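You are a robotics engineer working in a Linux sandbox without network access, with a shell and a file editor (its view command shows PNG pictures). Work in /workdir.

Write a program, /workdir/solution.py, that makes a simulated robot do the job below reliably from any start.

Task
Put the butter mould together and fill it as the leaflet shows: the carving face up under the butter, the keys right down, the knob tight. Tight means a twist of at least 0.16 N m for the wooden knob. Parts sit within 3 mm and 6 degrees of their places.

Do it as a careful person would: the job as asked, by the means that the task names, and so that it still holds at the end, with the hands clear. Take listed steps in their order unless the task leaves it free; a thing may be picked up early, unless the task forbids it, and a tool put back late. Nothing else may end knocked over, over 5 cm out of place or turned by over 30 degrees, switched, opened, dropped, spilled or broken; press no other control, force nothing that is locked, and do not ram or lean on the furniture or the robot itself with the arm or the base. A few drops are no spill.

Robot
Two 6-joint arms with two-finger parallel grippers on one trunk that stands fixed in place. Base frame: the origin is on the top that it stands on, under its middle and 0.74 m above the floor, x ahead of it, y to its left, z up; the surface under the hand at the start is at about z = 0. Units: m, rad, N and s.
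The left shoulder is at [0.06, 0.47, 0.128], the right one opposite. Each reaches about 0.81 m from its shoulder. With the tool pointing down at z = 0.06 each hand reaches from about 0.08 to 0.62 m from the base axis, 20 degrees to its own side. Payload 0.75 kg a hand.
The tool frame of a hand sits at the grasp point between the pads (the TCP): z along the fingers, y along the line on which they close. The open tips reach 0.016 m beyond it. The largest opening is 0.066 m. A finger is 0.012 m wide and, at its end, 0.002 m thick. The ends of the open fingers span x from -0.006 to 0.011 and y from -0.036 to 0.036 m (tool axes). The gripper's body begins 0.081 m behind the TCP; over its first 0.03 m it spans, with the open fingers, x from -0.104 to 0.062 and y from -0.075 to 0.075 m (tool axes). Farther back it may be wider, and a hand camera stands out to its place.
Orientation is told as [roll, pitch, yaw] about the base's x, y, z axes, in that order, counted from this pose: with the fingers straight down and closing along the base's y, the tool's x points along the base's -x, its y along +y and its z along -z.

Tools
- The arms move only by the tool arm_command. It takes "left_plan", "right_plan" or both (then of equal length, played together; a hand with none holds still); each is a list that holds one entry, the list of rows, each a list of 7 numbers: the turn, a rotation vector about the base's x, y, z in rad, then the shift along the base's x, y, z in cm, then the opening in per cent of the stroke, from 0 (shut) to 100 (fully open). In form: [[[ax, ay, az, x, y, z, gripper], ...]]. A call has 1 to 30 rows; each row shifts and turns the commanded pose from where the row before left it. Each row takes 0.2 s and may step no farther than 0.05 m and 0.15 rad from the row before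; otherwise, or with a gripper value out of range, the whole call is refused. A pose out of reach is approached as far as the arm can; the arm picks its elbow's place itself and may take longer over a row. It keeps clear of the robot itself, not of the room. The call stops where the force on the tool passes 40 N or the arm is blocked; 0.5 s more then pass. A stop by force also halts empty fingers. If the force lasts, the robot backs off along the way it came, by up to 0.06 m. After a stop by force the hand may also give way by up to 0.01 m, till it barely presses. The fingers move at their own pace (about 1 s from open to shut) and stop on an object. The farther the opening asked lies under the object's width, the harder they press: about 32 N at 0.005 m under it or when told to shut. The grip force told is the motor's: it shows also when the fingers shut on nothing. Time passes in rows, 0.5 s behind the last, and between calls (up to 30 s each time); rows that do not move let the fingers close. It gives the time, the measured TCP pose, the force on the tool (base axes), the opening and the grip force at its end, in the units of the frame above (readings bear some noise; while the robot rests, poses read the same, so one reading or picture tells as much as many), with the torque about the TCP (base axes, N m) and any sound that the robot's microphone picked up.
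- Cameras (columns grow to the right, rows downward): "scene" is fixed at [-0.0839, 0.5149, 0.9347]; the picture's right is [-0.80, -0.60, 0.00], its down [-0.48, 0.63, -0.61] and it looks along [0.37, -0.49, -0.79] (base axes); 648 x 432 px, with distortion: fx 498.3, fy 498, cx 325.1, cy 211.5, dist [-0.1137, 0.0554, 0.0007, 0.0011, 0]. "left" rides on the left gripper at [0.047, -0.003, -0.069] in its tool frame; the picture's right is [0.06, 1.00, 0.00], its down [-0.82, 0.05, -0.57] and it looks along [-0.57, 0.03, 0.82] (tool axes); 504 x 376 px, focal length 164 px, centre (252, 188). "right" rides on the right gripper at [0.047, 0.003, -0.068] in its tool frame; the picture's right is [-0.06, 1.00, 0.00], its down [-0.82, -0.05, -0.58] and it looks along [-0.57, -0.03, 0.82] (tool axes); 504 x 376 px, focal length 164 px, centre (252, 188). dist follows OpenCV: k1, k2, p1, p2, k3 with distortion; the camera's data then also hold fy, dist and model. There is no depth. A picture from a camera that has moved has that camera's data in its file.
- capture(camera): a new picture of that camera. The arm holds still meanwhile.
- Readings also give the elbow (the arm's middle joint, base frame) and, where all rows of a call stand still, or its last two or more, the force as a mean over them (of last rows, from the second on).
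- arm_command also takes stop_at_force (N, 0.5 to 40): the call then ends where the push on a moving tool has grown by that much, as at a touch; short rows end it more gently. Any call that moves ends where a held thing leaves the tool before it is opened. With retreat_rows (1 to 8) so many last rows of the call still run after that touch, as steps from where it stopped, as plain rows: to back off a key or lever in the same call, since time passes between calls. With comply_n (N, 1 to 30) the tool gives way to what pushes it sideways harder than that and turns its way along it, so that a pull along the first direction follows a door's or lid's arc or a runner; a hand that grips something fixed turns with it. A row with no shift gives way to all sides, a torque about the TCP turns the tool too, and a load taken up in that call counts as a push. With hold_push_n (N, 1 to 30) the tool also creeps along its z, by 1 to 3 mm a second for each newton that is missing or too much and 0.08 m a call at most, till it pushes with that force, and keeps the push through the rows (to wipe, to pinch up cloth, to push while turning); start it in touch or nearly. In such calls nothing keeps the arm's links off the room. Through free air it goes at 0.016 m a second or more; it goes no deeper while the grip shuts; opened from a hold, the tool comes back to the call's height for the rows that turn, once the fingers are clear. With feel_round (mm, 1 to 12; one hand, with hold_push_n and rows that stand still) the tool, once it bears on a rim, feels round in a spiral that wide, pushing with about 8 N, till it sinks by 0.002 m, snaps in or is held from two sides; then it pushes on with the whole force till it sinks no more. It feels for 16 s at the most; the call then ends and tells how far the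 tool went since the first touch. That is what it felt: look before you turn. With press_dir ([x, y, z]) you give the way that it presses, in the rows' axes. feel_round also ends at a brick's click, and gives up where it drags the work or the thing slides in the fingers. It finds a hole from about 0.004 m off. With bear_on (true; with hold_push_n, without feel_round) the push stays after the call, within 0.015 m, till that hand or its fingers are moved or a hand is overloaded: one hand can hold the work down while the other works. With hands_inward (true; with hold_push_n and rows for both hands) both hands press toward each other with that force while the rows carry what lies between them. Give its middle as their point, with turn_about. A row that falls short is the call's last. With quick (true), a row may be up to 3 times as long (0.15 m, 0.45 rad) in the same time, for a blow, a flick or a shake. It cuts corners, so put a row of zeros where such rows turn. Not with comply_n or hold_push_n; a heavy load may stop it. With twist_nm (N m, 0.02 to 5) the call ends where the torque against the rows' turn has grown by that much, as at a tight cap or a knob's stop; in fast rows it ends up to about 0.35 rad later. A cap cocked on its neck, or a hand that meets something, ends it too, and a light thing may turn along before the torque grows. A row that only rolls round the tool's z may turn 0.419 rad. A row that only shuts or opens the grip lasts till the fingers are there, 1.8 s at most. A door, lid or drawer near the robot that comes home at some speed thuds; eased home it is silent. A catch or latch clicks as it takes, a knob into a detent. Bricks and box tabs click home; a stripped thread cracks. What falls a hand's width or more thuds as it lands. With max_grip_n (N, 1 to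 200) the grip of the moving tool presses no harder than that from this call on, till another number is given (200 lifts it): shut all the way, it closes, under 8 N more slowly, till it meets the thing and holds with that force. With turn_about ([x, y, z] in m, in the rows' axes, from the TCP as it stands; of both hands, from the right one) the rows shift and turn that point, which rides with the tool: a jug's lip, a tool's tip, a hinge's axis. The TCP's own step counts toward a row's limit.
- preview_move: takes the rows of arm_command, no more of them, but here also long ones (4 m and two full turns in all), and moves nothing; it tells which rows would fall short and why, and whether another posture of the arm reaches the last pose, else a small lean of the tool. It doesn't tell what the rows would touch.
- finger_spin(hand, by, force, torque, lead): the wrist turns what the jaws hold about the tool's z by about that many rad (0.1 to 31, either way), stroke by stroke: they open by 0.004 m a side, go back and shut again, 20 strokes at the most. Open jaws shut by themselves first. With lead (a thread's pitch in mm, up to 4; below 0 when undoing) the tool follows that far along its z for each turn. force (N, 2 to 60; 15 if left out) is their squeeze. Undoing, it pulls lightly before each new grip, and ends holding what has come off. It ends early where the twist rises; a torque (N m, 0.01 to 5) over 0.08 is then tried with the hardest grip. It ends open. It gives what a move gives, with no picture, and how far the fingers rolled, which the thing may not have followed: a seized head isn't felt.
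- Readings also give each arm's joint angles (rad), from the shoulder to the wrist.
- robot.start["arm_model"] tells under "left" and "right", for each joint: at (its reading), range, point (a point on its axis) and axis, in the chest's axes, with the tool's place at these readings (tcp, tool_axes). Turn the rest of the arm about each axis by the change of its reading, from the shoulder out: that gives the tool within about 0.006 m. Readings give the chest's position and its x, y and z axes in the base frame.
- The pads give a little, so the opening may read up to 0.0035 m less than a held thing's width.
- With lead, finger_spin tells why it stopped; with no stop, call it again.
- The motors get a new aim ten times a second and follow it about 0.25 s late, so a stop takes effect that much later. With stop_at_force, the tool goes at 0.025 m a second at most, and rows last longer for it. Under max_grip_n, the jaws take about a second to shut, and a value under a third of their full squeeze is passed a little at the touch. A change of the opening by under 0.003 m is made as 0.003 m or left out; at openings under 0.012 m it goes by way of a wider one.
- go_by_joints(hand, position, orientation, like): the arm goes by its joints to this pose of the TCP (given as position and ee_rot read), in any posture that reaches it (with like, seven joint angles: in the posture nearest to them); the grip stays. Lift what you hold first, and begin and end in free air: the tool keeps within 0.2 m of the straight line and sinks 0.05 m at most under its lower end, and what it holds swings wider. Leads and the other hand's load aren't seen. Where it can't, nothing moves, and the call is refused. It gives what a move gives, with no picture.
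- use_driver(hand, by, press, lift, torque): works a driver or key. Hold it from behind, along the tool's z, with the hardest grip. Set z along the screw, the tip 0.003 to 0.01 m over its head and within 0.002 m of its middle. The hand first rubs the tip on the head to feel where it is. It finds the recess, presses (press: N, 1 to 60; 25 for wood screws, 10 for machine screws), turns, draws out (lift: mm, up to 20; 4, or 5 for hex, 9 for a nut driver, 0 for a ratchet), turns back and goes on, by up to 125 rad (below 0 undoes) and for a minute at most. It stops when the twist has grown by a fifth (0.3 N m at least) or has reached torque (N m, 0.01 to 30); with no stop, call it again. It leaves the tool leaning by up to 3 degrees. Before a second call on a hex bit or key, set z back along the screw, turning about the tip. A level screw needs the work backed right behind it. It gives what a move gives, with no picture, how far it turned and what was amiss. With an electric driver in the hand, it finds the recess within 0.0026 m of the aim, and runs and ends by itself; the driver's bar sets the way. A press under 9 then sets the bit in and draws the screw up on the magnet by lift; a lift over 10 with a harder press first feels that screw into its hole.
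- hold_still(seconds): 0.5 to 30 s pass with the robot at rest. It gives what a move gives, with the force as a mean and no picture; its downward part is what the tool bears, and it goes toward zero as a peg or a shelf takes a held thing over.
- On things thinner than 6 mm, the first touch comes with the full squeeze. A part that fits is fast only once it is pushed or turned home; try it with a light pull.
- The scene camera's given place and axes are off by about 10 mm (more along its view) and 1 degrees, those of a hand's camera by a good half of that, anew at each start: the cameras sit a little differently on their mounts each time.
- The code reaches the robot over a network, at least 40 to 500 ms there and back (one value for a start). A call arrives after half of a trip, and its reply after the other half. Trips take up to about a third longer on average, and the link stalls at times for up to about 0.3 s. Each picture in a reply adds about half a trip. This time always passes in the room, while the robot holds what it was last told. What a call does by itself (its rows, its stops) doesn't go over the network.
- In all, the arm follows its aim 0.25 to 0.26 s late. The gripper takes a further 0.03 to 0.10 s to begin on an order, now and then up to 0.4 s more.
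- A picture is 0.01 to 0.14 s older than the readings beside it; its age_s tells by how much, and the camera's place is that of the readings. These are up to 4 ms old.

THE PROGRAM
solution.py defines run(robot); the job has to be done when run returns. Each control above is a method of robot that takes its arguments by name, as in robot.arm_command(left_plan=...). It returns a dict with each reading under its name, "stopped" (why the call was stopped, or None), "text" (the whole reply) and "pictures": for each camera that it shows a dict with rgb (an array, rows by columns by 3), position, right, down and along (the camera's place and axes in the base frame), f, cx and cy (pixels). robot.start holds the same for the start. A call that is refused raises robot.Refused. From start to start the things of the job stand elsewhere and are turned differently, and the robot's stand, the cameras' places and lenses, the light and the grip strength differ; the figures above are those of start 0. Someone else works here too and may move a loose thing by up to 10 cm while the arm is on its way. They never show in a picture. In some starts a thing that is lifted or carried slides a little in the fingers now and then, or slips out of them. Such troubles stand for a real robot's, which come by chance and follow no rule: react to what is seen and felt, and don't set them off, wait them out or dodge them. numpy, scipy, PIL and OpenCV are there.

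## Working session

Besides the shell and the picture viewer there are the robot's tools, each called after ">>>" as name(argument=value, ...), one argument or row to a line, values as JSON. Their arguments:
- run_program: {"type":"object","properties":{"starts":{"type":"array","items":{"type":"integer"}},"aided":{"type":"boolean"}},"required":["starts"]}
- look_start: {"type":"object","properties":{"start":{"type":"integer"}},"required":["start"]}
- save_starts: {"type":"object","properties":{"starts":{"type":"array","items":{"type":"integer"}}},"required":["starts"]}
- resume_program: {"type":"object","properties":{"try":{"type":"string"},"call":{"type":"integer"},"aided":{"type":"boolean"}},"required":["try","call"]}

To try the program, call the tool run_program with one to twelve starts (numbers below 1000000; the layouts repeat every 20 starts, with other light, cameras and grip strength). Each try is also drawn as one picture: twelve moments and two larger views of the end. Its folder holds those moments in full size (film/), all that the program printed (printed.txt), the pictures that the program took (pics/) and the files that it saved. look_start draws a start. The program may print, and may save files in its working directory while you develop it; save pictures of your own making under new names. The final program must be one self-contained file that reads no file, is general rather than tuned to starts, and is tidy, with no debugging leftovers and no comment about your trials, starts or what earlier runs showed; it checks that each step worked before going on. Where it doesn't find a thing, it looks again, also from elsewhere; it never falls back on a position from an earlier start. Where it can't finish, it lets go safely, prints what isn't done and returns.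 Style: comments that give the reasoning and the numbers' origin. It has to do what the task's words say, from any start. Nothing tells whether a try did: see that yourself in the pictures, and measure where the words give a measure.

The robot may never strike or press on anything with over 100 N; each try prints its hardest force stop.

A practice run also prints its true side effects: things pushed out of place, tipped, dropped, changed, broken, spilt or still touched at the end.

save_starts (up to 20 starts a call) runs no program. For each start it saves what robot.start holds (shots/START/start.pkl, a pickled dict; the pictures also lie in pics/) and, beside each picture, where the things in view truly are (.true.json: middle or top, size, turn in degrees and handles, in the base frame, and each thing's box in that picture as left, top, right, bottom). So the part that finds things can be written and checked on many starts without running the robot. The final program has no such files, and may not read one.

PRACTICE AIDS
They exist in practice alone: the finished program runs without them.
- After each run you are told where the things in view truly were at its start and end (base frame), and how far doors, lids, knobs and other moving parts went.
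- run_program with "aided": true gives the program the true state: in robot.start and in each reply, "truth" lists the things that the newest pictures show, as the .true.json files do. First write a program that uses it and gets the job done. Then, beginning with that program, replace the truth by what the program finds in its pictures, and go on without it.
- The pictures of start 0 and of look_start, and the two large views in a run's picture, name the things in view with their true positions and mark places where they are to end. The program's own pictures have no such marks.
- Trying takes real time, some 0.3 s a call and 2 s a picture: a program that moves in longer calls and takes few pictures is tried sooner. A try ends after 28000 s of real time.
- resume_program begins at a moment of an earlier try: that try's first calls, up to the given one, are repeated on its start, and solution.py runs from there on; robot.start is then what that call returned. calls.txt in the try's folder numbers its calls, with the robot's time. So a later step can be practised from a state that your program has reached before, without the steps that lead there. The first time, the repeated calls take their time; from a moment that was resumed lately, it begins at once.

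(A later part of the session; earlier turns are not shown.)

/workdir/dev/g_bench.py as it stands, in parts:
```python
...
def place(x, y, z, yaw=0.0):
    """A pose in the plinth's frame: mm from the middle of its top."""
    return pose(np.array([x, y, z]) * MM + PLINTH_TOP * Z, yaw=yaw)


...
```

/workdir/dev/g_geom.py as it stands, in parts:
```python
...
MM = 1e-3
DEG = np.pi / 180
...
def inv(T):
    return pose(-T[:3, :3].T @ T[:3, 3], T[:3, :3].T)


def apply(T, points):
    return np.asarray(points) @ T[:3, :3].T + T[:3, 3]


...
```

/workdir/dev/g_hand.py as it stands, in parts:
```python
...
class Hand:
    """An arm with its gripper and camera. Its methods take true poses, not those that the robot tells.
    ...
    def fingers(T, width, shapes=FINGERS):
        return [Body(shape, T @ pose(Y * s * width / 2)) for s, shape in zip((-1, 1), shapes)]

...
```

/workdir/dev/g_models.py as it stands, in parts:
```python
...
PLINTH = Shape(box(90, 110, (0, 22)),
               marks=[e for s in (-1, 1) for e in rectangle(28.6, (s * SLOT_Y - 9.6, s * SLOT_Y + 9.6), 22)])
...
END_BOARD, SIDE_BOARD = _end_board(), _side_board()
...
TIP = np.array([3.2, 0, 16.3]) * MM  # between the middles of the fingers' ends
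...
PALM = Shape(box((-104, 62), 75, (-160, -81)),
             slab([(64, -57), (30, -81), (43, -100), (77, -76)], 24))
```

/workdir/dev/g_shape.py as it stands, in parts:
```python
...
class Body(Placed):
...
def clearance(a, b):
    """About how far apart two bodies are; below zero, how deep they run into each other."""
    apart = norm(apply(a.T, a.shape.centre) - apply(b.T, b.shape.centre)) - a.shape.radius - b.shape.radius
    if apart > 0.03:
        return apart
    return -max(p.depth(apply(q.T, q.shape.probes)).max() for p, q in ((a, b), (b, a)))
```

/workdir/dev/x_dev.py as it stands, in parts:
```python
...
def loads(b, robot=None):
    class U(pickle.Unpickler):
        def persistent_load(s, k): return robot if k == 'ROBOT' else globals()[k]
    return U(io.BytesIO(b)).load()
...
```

```bash
cd /workdir; cat > dev/sb2.py <<'E'
exec(open('/workdir/dev/lib.py').read())
import glob,re
for d in sorted(glob.glob('/workdir/runs/05[24]_*')+glob.glob('/workdir/runs/049_*')):
    r=d.split('/')[-1];E=loads(open(d+'/views.pkl','rb').read());log=open(d+'/log.txt').read()
    steps=re.findall(r'\[(\d+) \d+s\] ===== (\d+) (.*)',log);out=[]
    for (c0,i,l),(c1,_,_) in zip(steps,steps[1:]):
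        if l!='side board': continue
        es=[e for e in E if int(c0)<e['call']<=int(c1) and e['load'] is not None and e['bodies'][e['load']][0] is SIDE_BOARD]
        if not es: continue
        e=es[-1];G=inv(e['hold']);pl=[T for s,T,n in e['bodies'] if s is PLINTH][0]
        side=np.sign((inv(pl)@e['bodies'][e['load']][1])[0,3]);T=pl@place(side*34,0,0)@G
        ends=[Body(s,pl@seat) for (s,_,n),seat in zip(e['bodies'],e['seats']) if s is END_BOARD and seat is not None]
        room=[min(clearance(a,b) for b in ends)/MM for a in [*Hand.fingers(T,0.012),Body(PALM,T)]]
        tips=apply(G,TIP)/MM;tilt=np.arctan2(G[1,2],-G[2,2])/DEG
        out.append(f"{int(c1)-int(c0):4d} s{side:+.0f} y{tips[1]:+.0f} z{tips[2]:.0f} t{tilt:+.0f} x{G[1,0]:+.0f} room {min(room[:2]):.0f}/{room[2]:.0f}")
    print(r,' | '.join(out))
E
export OMP_NUM_THREADS=1 OPENBLAS_NUM_THREADS=1; python3 dev/sb2.py
```

```text
049_start105   55 s+1 y-28 z43 t-34 x-1 room 15/19 |   58 s-1 y-30 z45 t-34 x-1 room 13/22
049_start106   55 s+1 y-30 z45 t-46 x-1 room 9/14 |   58 s-1 y-28 z44 t-41 x-1 room 12/16
049_start110   58 s+1 y+29 z44 t-6 x+1 room 8/49 |   58 s-1 y+30 z44 t+0 x+1 room 10/55
049_start111   66 s+1 y-29 z44 t-35 x-1 room 14/20 |   58 s-1 y-29 z45 t-34 x-1 room 14/21
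049_start112  109 s+1 y-31 z44 t-46 x-1 room 7/13 |   58 s-1 y-29 z45 t-41 x-1 room 12/16
049_start113   58 s+1 y-31 z44 t-41 x-1 room 12/14 |   84 s-1 y+26 z46 t-27 x+1 room 4/38
049_start114   59 s+1 y+10 z44 t-41 x+1 room 4/28 |   56 s-1 y+27 z44 t-11 x+1 room 7/43
049_start115   59 s+1 y+29 z45 t-6 x+1 room 8/49 |   74 s-1 y+28 z45 t-5 x+1 room 9/50
052_start105   58 s+1 y-29 z46 t-34 x-1 room 14/21 |   55 s-1 y-29 z44 t-34 x-1 room 14/21
052_start106   58 s+1 y-30 z45 t-46 x-1 room 9/15 |   55 s-1 y-29 z44 t-41 x-1 room 12/15
052_start116   65 s+1 y+29 z42 t-0 x+1 room 10/53 |   58 s-1 y+30 z43 t-1 x+1 room 9/54
052_start117   58 s+1 y-28 z45 t-31 x-1 room 15/25 |   55 s-1 y-29 z45 t-30 x-1 room 14/26
052_start118   88 s+1 y-29 z46 t-31 x-1 room 14/24 |   64 s-1 y-29 z43 t-32 x-1 room 14/22
052_start119  104 s+1 y+21 z44 t-38 x+1 room 0/36 |   73 s-1 y-35 z44 t-36 x-1 room 9/16
052_start120   94 s+1 y-28 z47 t-40 x-1 room 13/16 |   55 s-1 y-29 z44 t-35 x-1 room 14/19
052_start121   74 s+1 y+29 z44 t-6 x+1 room 8/49 |   58 s-1 y+30 z43 t-1 x+1 room 9/53
052_start122   77 s+1 y-28 z43 t-46 x-1 room 7/13 |   55 s-1 y-29 z44 t-41 x-1 room 11/15
052_start123   62 s+1 y-31 z45 t-37 x-1 room 12/17 |   62 s-1 y-31 z44 t-40 x-1 room 13/16
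054_start124   58 s+1 y+29 z41 t-11 x+1 room 5/39 |   58 s-1 y+29 z44 t-10 x+1 room 7/44
054_start129  173 s+1 y-27 z50 t-43 x-1 room 12/17 |   65 s-1 y-32 z45 t-35 x-1 room 11/20
054_start130  103 s+1 y+21 z45 t-47 x+1 room -4/36 |  125 s+1 y+22 z49 t-52 x+1 room -4/39 |   99 s+1 y+18 z44 t-53 x+1 room -5/34
054_start134  118 s+1 y+12 z42 t-42 x+1 room 2/30 |   67 s-1 y+26 z43 t-10 x+1 room 8/42
054_start135   72 s+1 y-28 z44 t-35 x-1 room 15/20 |   58 s-1 y-28 z45 t-35 x-1 room 15/21
054_start136   58 s+1 y+28 z43 t-6 x+1 room 8/48 |   55 s-1 y+28 z44 t-6 x+1 room 9/49
054_start137   74 s+1 y+29 z45 t-12 x+1 room 6/42 |   58 s-1 y+29 z45 t-11 x+1 room 6/43
054_start138   68 s+1 y+29 z45 t-26 x+1 room 2/39 |  100 s-1 y+25 z44 t-30 x+1 room 2/37 |   73 s-1 y+24 z44 t-31 x+1 room 2/36
```

```bash
cd /workdir; python3 dev/lk.py 054_start129 3,4,5 now load | cut -c1-270 | head -75
```

```text
116 ===== 3 carved block
116 plan left carved block 4.1 0 z [0 -0.3 -1] x [0 1 -0.3]
118 travel l off [0.3 -0.8 -0.1] [0 -0.2 0.1] q2 1.6 tw 0 w 65.2
119 look#40 0.78 | carved block 0.87 at [120.2 289.4 -11.7] [0.2 -0.2 -6.3]
120 move l off [0.5 -1.1 0.2] [-0.1 -0.2 0] q2 1.6 tw 0 w 65.2
121 look#41 0.76 | carved block 0.87 at [120 289.2 -11.6] [0.1 -0.1 -6.3]
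122 move l off [0.1 0.2 -1.2] [0.1 -0.3 -0.1] q2 1.6 tw 0 w 65.2
123 grip 0 -> 54.2 21.5
124 move l off [-0.8 0.3 -2.2] [0.3 0 0] q2 1.6 tw 0 w 54.2
125 true carved [455 204 49] -97 0;
125 look#42 0.75 | load 0.85 at [119.5 288.6 21.3] [0.6 -0.3 -6.6] tips [-0.5 10.1 2.5] [-15.2 -0.1 0]
126 travel l off [-2.1 -1.9 -0.5] [-0.1 0.1 -0.1] q2 1.3 tw 0 w 54.2
127 true carved [333 -88 135] -90 27;
127 look#43 0.73 | load 0.80 at [-2.5 -6.4 108.8] [-27 0.3 0.1] tips [-0.5 10.1 2.4] [-15.2 -0.1 0] | mould 0.77 at [-0.1 -0.9 -0.1] | now [-2.6 -5.5 108.8] [-27 0.3 0.1]
128 bring miss [1.3 0.9 2] now [-1.3 -6.6 89.1] [-27.2 0.2 -0.1] trim [0 0 0]
129 true carved [334 -89 115] -90 27;
129 look#44 0.70 | load 0.80 at [-1 -7 88.5] [-27.3 0.1 0] tips [-0.5 10.1 2.3] [-15.2 -0.1 0] | mould 0.71 at [-0.1 -0.5 0.1] | now [-0.9 -7.5 88.6] [-27.3 0.2 -0.1]
130 bring miss [0.9 -0.9 -0.5] now [-0.9 -0.8 49.6] [-27.1 0 0.1] trim [0.6 1 0]
131 true carved [335 -83 75] -90 27;
131 look#45 0.72 | load 0.85 at [-0.7 -1 48.7] [-26.9 0.1 0.1] tips [-0.5 10 2.3] [-15.2 -0.1 0] | mould 0.79 at [-0.1 0.1 0] | now [-0.3 -2 48.3] [-26.8 -0.2 0.2]
132 bring miss [0 -0.4 0.6] now [0 -1.6 26.5] [-27 -0.1 0] trim [0.7 1.2 0]
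133 true carved [336 -82 54] -90 27;
133 wide carved block 0.00 to 0.00 at [0 0 0 0 0 0]
133 look#46 0.72 | load 0.00 at [-0.1 -1.7 26.3] [-27.1 0.2 -0.3] tips [-0.5 10 2.3] [-15.2 -0.1 0] | mould 0.75 at [-0.3 -0.1 -0.1] | now [0.2 -1.4 26.3] [-27.1 0.2 -0.3]
134 bring miss [2.4 -0.9 0.5] now [-2.4 -0.5 14.2] [-13.7 0 -0.1] trim [0.6 0.9 0]
135 true end [335 -24 49] 90 3; carved [333 -83 42] -90 14;
135 look#47 0.48 | load 0.00 at [-2.5 -0.4 14.7] [-13.6 -0.1 0.2] tips [-0.5 10 2.3] [-15.2 -0.1 0]
135 wide plinth 0.00 to 0.36 at [-0.1 0.3 0 0 0 -1.6] | mould 0.49 at [-0.1 0 -0.1] | now [-2.3 -0.4 13.7] [-13.3 0 0.3]
136 bring miss [1.9 -0.9 -0.3] now [-1.9 0.9 2.8] [-0.1 0 0] trim [0.6 0.9 0]
137 bring miss [1.5 -0.1 -1.4] now [-1.5 0.1 0.4] [-0.1 0 -0.1] trim [0.6 0.9 0]
138 true carved [333 -84 28] -90 0;
138 look#48 0.77 | load 0.57 at [-1.9 -0.1 4.1] [-3.1 -0.1 0] tips [-0.5 10.2 -0.8] [-12.3 -0.1 0] | mould 0.85 at [0.2 -0.2 0] | now [-2.1 0 4.1] [-3.1 -0.1 -0.1]
138 TROUBLE the carved block does not go right down
139 grip 0 -> 54.2 21.4
140 move l off [-0.1 1 -3.2] [0.1 0.2 0.4] q2 0.8 tw 0 w 54.2
141 ===== 4 review
142 travel l off [0 0.6 0.2] [0.1 -0.1 0] q2 2.1 tw 0 w 54
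143 travel r off [0.4 -0.4 -1.2] [0.1 -0.2 -0.1] q2 1.2 tw 0 w 66.1
144 true carved [260 459 204] 0 17;
144 look#49 0.82 | mould 0.84 at [0 -0.2 -0.1]
144 ===== 5 carved block
145 travel r off [-0.8 -0.1 1.1] [0.2 -0.3 0.1] q2 2.1 tw 0 w 66.1
146 travel l off [1.7 -7.6 90.6] [-8.8 -2.5 0.1] q2 1.2 tw 0 w 54
147 true carved [201 -91 118] -90 4;
147 look#50 0.74 | load 0.86 at [-133.9 -7.9 90.9] [-3.5 -1.9 0.2] tips [-0.5 10.1 3.2] [-17.6 -0.2 -0.1] | mould 0.77 at [-0.5 -0.4 -0.1] | now [-133.6 -7.9 91] [-3.5 -1.8 0.3]
148 bring miss [1.1 0.9 0] now [-136.1 -0.9 6] [-0.3 0.1 -0.1] trim [0 0 0]
149 true carved [200 -84 33] -90 0;
149 look#51 0.74 | load 0.84 at [-135.5 -1.1 5.8] [-0.1 -0.1 0.1] tips [-0.5 10.1 3.2] [-17.6 -0.2 -0.1] | mould 0.76 at [0.3 -0.5 -0.1] | now [-135.9 -0.6 6.3] [-0.1 0.1 0]
150 bring miss [1.9 0.8 0] now [-136.9 -0.8 -14] [-0.2 0.2 -0.3] trim [0 0 0]
151 true carved [199 -84 13] -90 0;
151 look#52 0.71 | load 0.85 at [-137.2 0.1 -13.6] [-0.1 0.3 -0.1] tips [-0.5 10.1 3.2] [-17.6 -0.2 -0.1] | mould 0.77 at [0.8 -1.2 -0.3] | now [-137.6 1.2 -12.8] [0 0.5 0]
152 bring miss [0.3 0 0] now [-135.3 0 -18] [0.2 -0.1 -0.1] trim [0 0 0]
153 bring miss [-0.1 1.3 -2.3] now [-134.9 -1.3 -19.7] [-0.5 0 0.2] trim [0 0 0]
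154 bring miss [-0.2 1.6 -5.2] now [-134.8 -1.6 -19.8] [-0.4 -0.2 0.3] trim [0 0 0]
155 true carved [202 -87 6] -90 0;
155 look#53 0.74 | load 0.85 at [-134.1 -3.2 -21.6] [-0.8 -0.6 0.1] tips [-0.5 10.1 3.2] [-17.6 -0.2 -0.1]
156 relax l [-0.3 -0.1 0.1]
157 grip 66 -> 65.9 0.1
158 move l off [0.8 0.9 -2] [0.2 0.1 0.3] q2 1.4 tw 0 w 66.1
159 look#54 0.72 | carved block 0.89 at [-134.7 -3.7 -21.7] [-0.5 -0.5 0.3]
159 plan left carved block 4.7 0 z [0 -0.3 -1] x [0 1 -0.3]
161 travel l off [-1.5 -1 1.9] [-0.3 -0.1 0.1] q2 1.3 tw 0 w 66.1
162 look#55 0.77 | carved block 0.89 at [-134.1 -3.6 -21.7] [-0.2 -0.2 0.1]
163 move l off [0.2 -1 2.1] [-0.3 0 0] q2 1.3 tw 0 w 66.1
164 look#56 0.72 | carved block 0.88 at [-134.6 -4 -22] [-0.2 -0.1 0.2]
165 move l off [-0.8 -0.8 0.4] [-0.2 0 -0.1] q2 1.3 tw 0 w 66.1
166 grip 0 -> 54.2 21.5
167 move l off [-1 1.6 -2.8] [0.2 0.1 0.2] q2 1.2 tw 0 w 54.2
168 true carved [200 -88 39] -90 0;
168 look#57 0.71 | load 0.84 at [-135.8 -4.8 10.9] [0.5 0.3 0.2] tips [-0.5 8.6 4.9] [-15.9 -0.3 -0.1]
169 travel l off [-0.7 0.5 -1] [0 0.1 -0.2] q2 1.3 tw 0 w 54.2
170 true carved [335 -87 138] -91 27;
170 look#58 0.68 | load 0.80 at [-0.8 -4.9 111.6] [-27.2 -0.1 -0.2] tips [-0.5 8.7 4.9] [-15.9 -0.3 -0.1] | mould 0.68 at [0.9 -1.7 -0.2] | now [-1 -4.3 111.7] [-27.1 -0.1 -0.3]
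171 bring miss [0.3 -0.5 2] now [-0.3 -5.3 89.1] [-27.2 -0.1 0] trim [0 0 0]
172 look#59 0.70 | load 0.83 at [-0.2 -6.8 88.1] [-27.5 -0.1 -0.3] tips [-0.5 8.6 5] [-15.7 -0.3 -0.1] | mould 0.71 at [1 -1.1 -0.1] | now [-0.2 -6.6 88.4] [-27.5 0 -0.3]
```

```bash
cd /workdir; python3 dev/lk.py 054_start129 5 now load | cut -c1-250 | tail -22; python3 dev/lk.py 054_start129 11 now looks | cut -c1-230 | head -60
```

```text
182 true carved [335 -83 31] -90 0;
182 look#63 0.71 | load 0.50 at [-0.3 -4.3 4.4] [1.6 -0.3 -0.1] tips [-0.4 13.5 2.6] [-7.6 -0.3 -0.1] | mould 0.77 at [1.3 -0.5 0] | now [-0.5 -4.2 4.5] [1.3 -0.4 -0.2]
182 TROUBLE the carved block does not go right down
183 grip 0 -> 54.2 21.7
184 move l off [-1.2 -0.1 -4.3] [0.1 0 0.1] q2 0.4 tw 0 w 54.2
185 travel l off [6.6 -5.6 75.3] [-4.7 -8 0.1] q2 1.6 tw 0 w 54.2
186 true carved [461 204 119] -97 10;
186 look#64 0.74 | load 0.76 at [126.2 287.3 90.6] [-6.6 -8.6 -6.3] tips [-0.6 10.4 6] [-5.2 -0.2 0] | mould 0.74 at [0.9 -0.1 0] | now [126.7 286.8 90.7] [-6.6 -8.6 -6.3]
187 bring miss [1.9 0.8 0.2] now [116.7 289.4 16.2] [0.3 -0.1 -6.3] trim [0 0 0]
188 true carved [453 206 45] -96 1;
188 look#65 0.77 | load 0.83 at [117.4 290.8 17] [0.9 0 -6] tips [-0.5 9.8 5.3] [-6 -0.3 -0.2] | mould 0.77 at [0.6 0.5 0.1] | now [117.9 290.1 17.1] [0.9 -0.1 -6.1]
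189 bring miss [1.6 0.4 -0.2] now [117 289.8 -3.4] [-0.1 -0.4 -6.1] trim [0 0 0]
190 true carved [452 206 25] -96 0;
190 look#66 0.76 | load 0.87 at [117.4 290.4 -2.7] [0.1 -0.3 -6.1] tips [-0.5 9.2 4.6] [-6.2 -0.4 -0.1] | mould 0.77 at [0.2 0.5 0.1] | now [117.9 290.2 -2.6] [0.1 -0.4 -6.1]
191 bring miss [-0.2 0.4 0.3] now [118.8 289.8 -7.9] [0.1 -0.4 -6.1] trim [0 0 0]
192 bring miss [0.3 1.7 0.1] now [118.2 288.4 -11.7] [-0.2 -0.2 -6.2] trim [0 0 0]
193 bring miss [-0.1 2.2 -2.3] now [118.7 287.9 -12.3] [-0.3 -0.4 -6.2] trim [0 0 0]
194 look#67 0.77 | load 0.87 at [118.9 288 -11.8] [-0.3 -0.3 -6.2] tips [-0.5 9.2 4.6] [-6.2 -0.4 -0.1]
195 relax l [-0.1 0.1 0]
196 grip 66 -> 66.1 0
197 move l off [-1.3 0.4 -2.5] [0.1 0.1 0.1] q2 1.6 tw 0 w 66.1
198 look#68 0.79 | carved block 0.86 at [118.8 288.1 -11.8] [0 -0.2 -6.1]
251 ===== 11 side board
251 plan left side board 3.6 3.1 z [0 -0.6 -0.8] x [0 -0.8 0.6]
251 plan left side board 3.6 0 z [0 -0.6 -0.8] x [0 -0.8 0.6]
254 look#87 0.83 | side board 0.84 at [-75 364.2 -11.7] [0.1 0 0.2]
256 look#88 0.80 | side board 0.81 at [-74.6 364.7 -12.1] [0 0 0.4]
258 grip 0 -> 11.5 22.2
260 true side [261 280 71] -90 1;
260 look#89 0.84 | 0.83 tips [0.3 -28.9 42.7] [-39.2 0.1 0]
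263 true side [422 -87 150] 86 6;
263 look#90 0.76 | 0.80 tips [0.3 -29 42.7] [-39.2 0.1 0] | mould 0.82 at [1.1 -0.6 -0.1] | now [87.3 -5.6 96] [-4.5 -4.3 -3.5]
264 bring miss [1 -0.4 2.4] now [80.8 -0.1 25.6] [0.3 0.2 -4.3] trim [0 0 0]
265 true side [419 -85 81] 85 1;
265 look#91 0.76 | 0.80 tips [0.4 -28.9 42.5] [-39.5 0 0.2] | mould 0.79 at [1.6 -0.3 -0.2] | now [83.4 -0.8 27.3] [0.7 0.3 -4.6]
266 bring miss [-0.1 -1.3 2.3] now [82 0.7 5.7] [0.6 -0.1 -3.9] trim [0 0 0]
267 true side [418 -84 59] 86 1;
267 look#92 0.76 | 0.80 tips [0.4 -28.9 42.5] [-39.5 0 0.2] | mould 0.77 at [2.1 0 -0.2] | now [82.9 -0.8 5.7] [0.5 -0.1 -4]
268 bring miss [-0.5 0 -5.7] now [82.6 -0.9 1.7] [0.1 -0.2 -3.8] trim [0 0 0]
269 true side [419 -85 56] 86 0;
269 look#93 0.75 | 0.80 tips [0.5 -27.2 44.2] [-39.4 0 0.2] | mould 0.76 at [2.5 0.1 -0.3] | now [83 -3.7 0.3] [-0.1 -0.1 -3.6]
270 bring miss [0.4 0 1.1] now [80.8 -0.7 -2.6] [0.3 0.2 -3.5] trim [0 0 0]
271 bring miss [-0.7 -1.7 1.5] now [79.1 0.9 -2.7] [0.3 0.2 -3.5] trim [0 0 0]
272 bring miss [0.7 0.7 1.3] now [75.4 -1.4 -2.6] [0.2 0.2 -3.7] trim [-0.4 -1 0]
273 bring miss [-0.7 -0.2 1.5] now [74 -0.5 -2.7] [0.3 0.1 -3.4] trim [0 -0.6 0]
274 bring miss [-1.6 0.3 1.4] now [73.3 -1.1 -2.7] [0.2 0 -3.6] trim [0 -0.6 0]
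275 bring miss [-2.9 -1.4 1.2] now [72.4 0.8 -2.5] [0.1 0 -3.1] trim [0 -0.6 0]
276 bring miss [-2.9 -1.9 0.9] now [70.7 1.2 -2.4] [0 0 -3.2] trim [0 -0.6 0]
277 true end [334 -142 49] -90 1; side [407 -81 53] 87 0;
277 look#94 0.66 | 0.78 tips [0.4 -26.9 44.3] [-39.5 0.2 -0.2] | mould 0.76 at [1.4 0.8 -0.4] | now [72.9 -0.2 -2.3] [0.1 0.2 -2.9]
279 bring miss [2.5 1.1 1.8] now [77.9 -1.1 -3.3] [0.2 0 -4] trim [0 -0.6 0]
280 bring miss [0.1 1 1.7] now [77.6 -1 -3] [0.2 0.2 -3.7] trim [0 -0.6 0]
281 bring miss [0 -1 1.5] now [74.9 1 -2.8] [0.2 0.3 -3.5] trim [0 0 0]
282 bring miss [-1.6 -1.1 1.5] now [74.2 1.1 -2.9] [0.2 0 -3.6] trim [0 -0.6 0]
283 bring miss [-2.9 -1.4 1.2] now [73.6 1.4 -2.5] [0.2 0.1 -3.5] trim [0 -0.6 0]
284 bring miss [-3.8 -1.5 0.4] now [72.7 1.5 -2.2] [-0.3 -0.3 -3.4] trim [0 -0.6 0]
285 look#95 0.74 | 0.77 tips [0.4 -26.9 44.2] [-39.4 0.1 -0.2] | mould 0.75 at [1.6 1 -0.6] | now [72.8 0.6 -2.2] [-0.6 -0.4 -3]
287 bring miss [0.8 -0.2 0.8] now [79.3 -0.9 -2.3] [0.4 -0.2 -4.1] trim [0 -0.6 0]
288 bring miss [-0.3 -0.6 1.9] now [77.8 -0.6 -3.2] [0.2 -0.1 -4] trim [0 -0.6 0]
289 bring miss [1.6 -0.3 2] now [73.4 -0.9 -3.3] [0.2 0.2 -4] trim [-0.2 -1 0]
290 bring miss [-0.9 -0.5 2.1] now [73.4 -0.7 -3.2] [0.3 0.1 -4.1] trim [0.8 -1.1 0]
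291 bring miss [-2.7 -0.8 2] now [73.4 -0.4 -3.1] [0.3 0 -4] trim [0.8 -1.1 0]
292 bring miss [-4.4 -0.8 2] now [73.2 -0.3 -3.2] [0.3 0 -3.9] trim [0.8 -1.1 0]
293 true side [409 -83 53] 86 0;
293 look#96 0.74 | 0.79 tips [0.3 -26.4 44.2] [-39.4 0.1 0.1] | mould 0.77 at [1.4 0.8 -0.6] | now [74.2 -1.5 -2.7] [0.3 -0.1 -4.2]
295 bring miss [-0.1 0.1 0.1] now [80.9 0.4 -1.6] [0.3 0.1 -4.2] trim [0.8 -1.1 0]
296 bring miss [-2.3 1.5 1.1] now [80.6 -1 -2.5] [0.1 0.1 -4.2] trim [0.8 -1.1 0]
297 bring miss [-0.1 -0.8 2.2] now [75.8 1.2 -3.5] [0.2 0.2 -4.1] trim [-0.6 -0.3 0]
298 bring miss [-0.4 -0.1 2.1] now [73.8 0.5 -3.4] [0.2 0.2 -4.3] trim [-0.7 -0.7 0]
299 bring miss [-2 -0.5 2.1] now [73.4 0.9 -3.6] [0 0.1 -4] trim [-0.7 -0.7 0]
300 bring miss [-3.7 -0.4 1.9] now [73.2 0.9 -3.4] [0 0 -3.9] trim [-0.7 -0.7 0]
301 look#97 0.75 | 0.76 tips [0.3 -26.5 44.2] [-39.4 0.1 0.1] | mould 0.77 at [1.3 0.8 -0.6] | now [74.3 -0.2 -2.4] [0.1 0 -3.9]
303 bring miss [0.7 -0.9 0.8] now [80.3 -0.9 -2.4] [0.3 0 -4.3] trim [-0.7 -0.7 0]
304 bring miss [0.9 0.6 0.7] now [77.7 -2.4 -1.8] [0.4 0.1 -4.5] trim [-0.7 -0.7 0]
305 bring miss [-0.2 -0.5 1.9] now [76.1 -1.3 -3.1] [0.3 -0.1 -4.3] trim [-0.1 -0.4 0]
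306 bring miss [-0.6 1.1 1.5] now [74 -2.8 -2.7] [0.3 0 -4.2] trim [-0.3 -0.7 0]
307 bring miss [-1.3 -0.1 1.8] now [72.9 -1.7 -3.1] [0.1 0 -4.2] trim [-0.3 -0.7 0]
308 bring miss [-3 -0.5 1.3] now [72.7 -1.2 -2.7] [0.1 -0.1 -4.1] trim [-0.3 -0.7 0]
309 bring miss [-3.2 -0.4 0.9] now [71.1 -1.4 -2.3] [0.1 -0.1 -4] trim [-0.3 -0.7 0]
310 true side [404 -85 54] 85 0;
310 look#98 0.76 | 0.79 tips [0.3 -26.5 44.2] [-39.4 0.1 0.1] | mould 0.79 at [1.3 0.8 -0.8] | now [69.1 -3.7 -2] [0 -0.1 -4]
310 entered [-0.3 -2.5 0]
```

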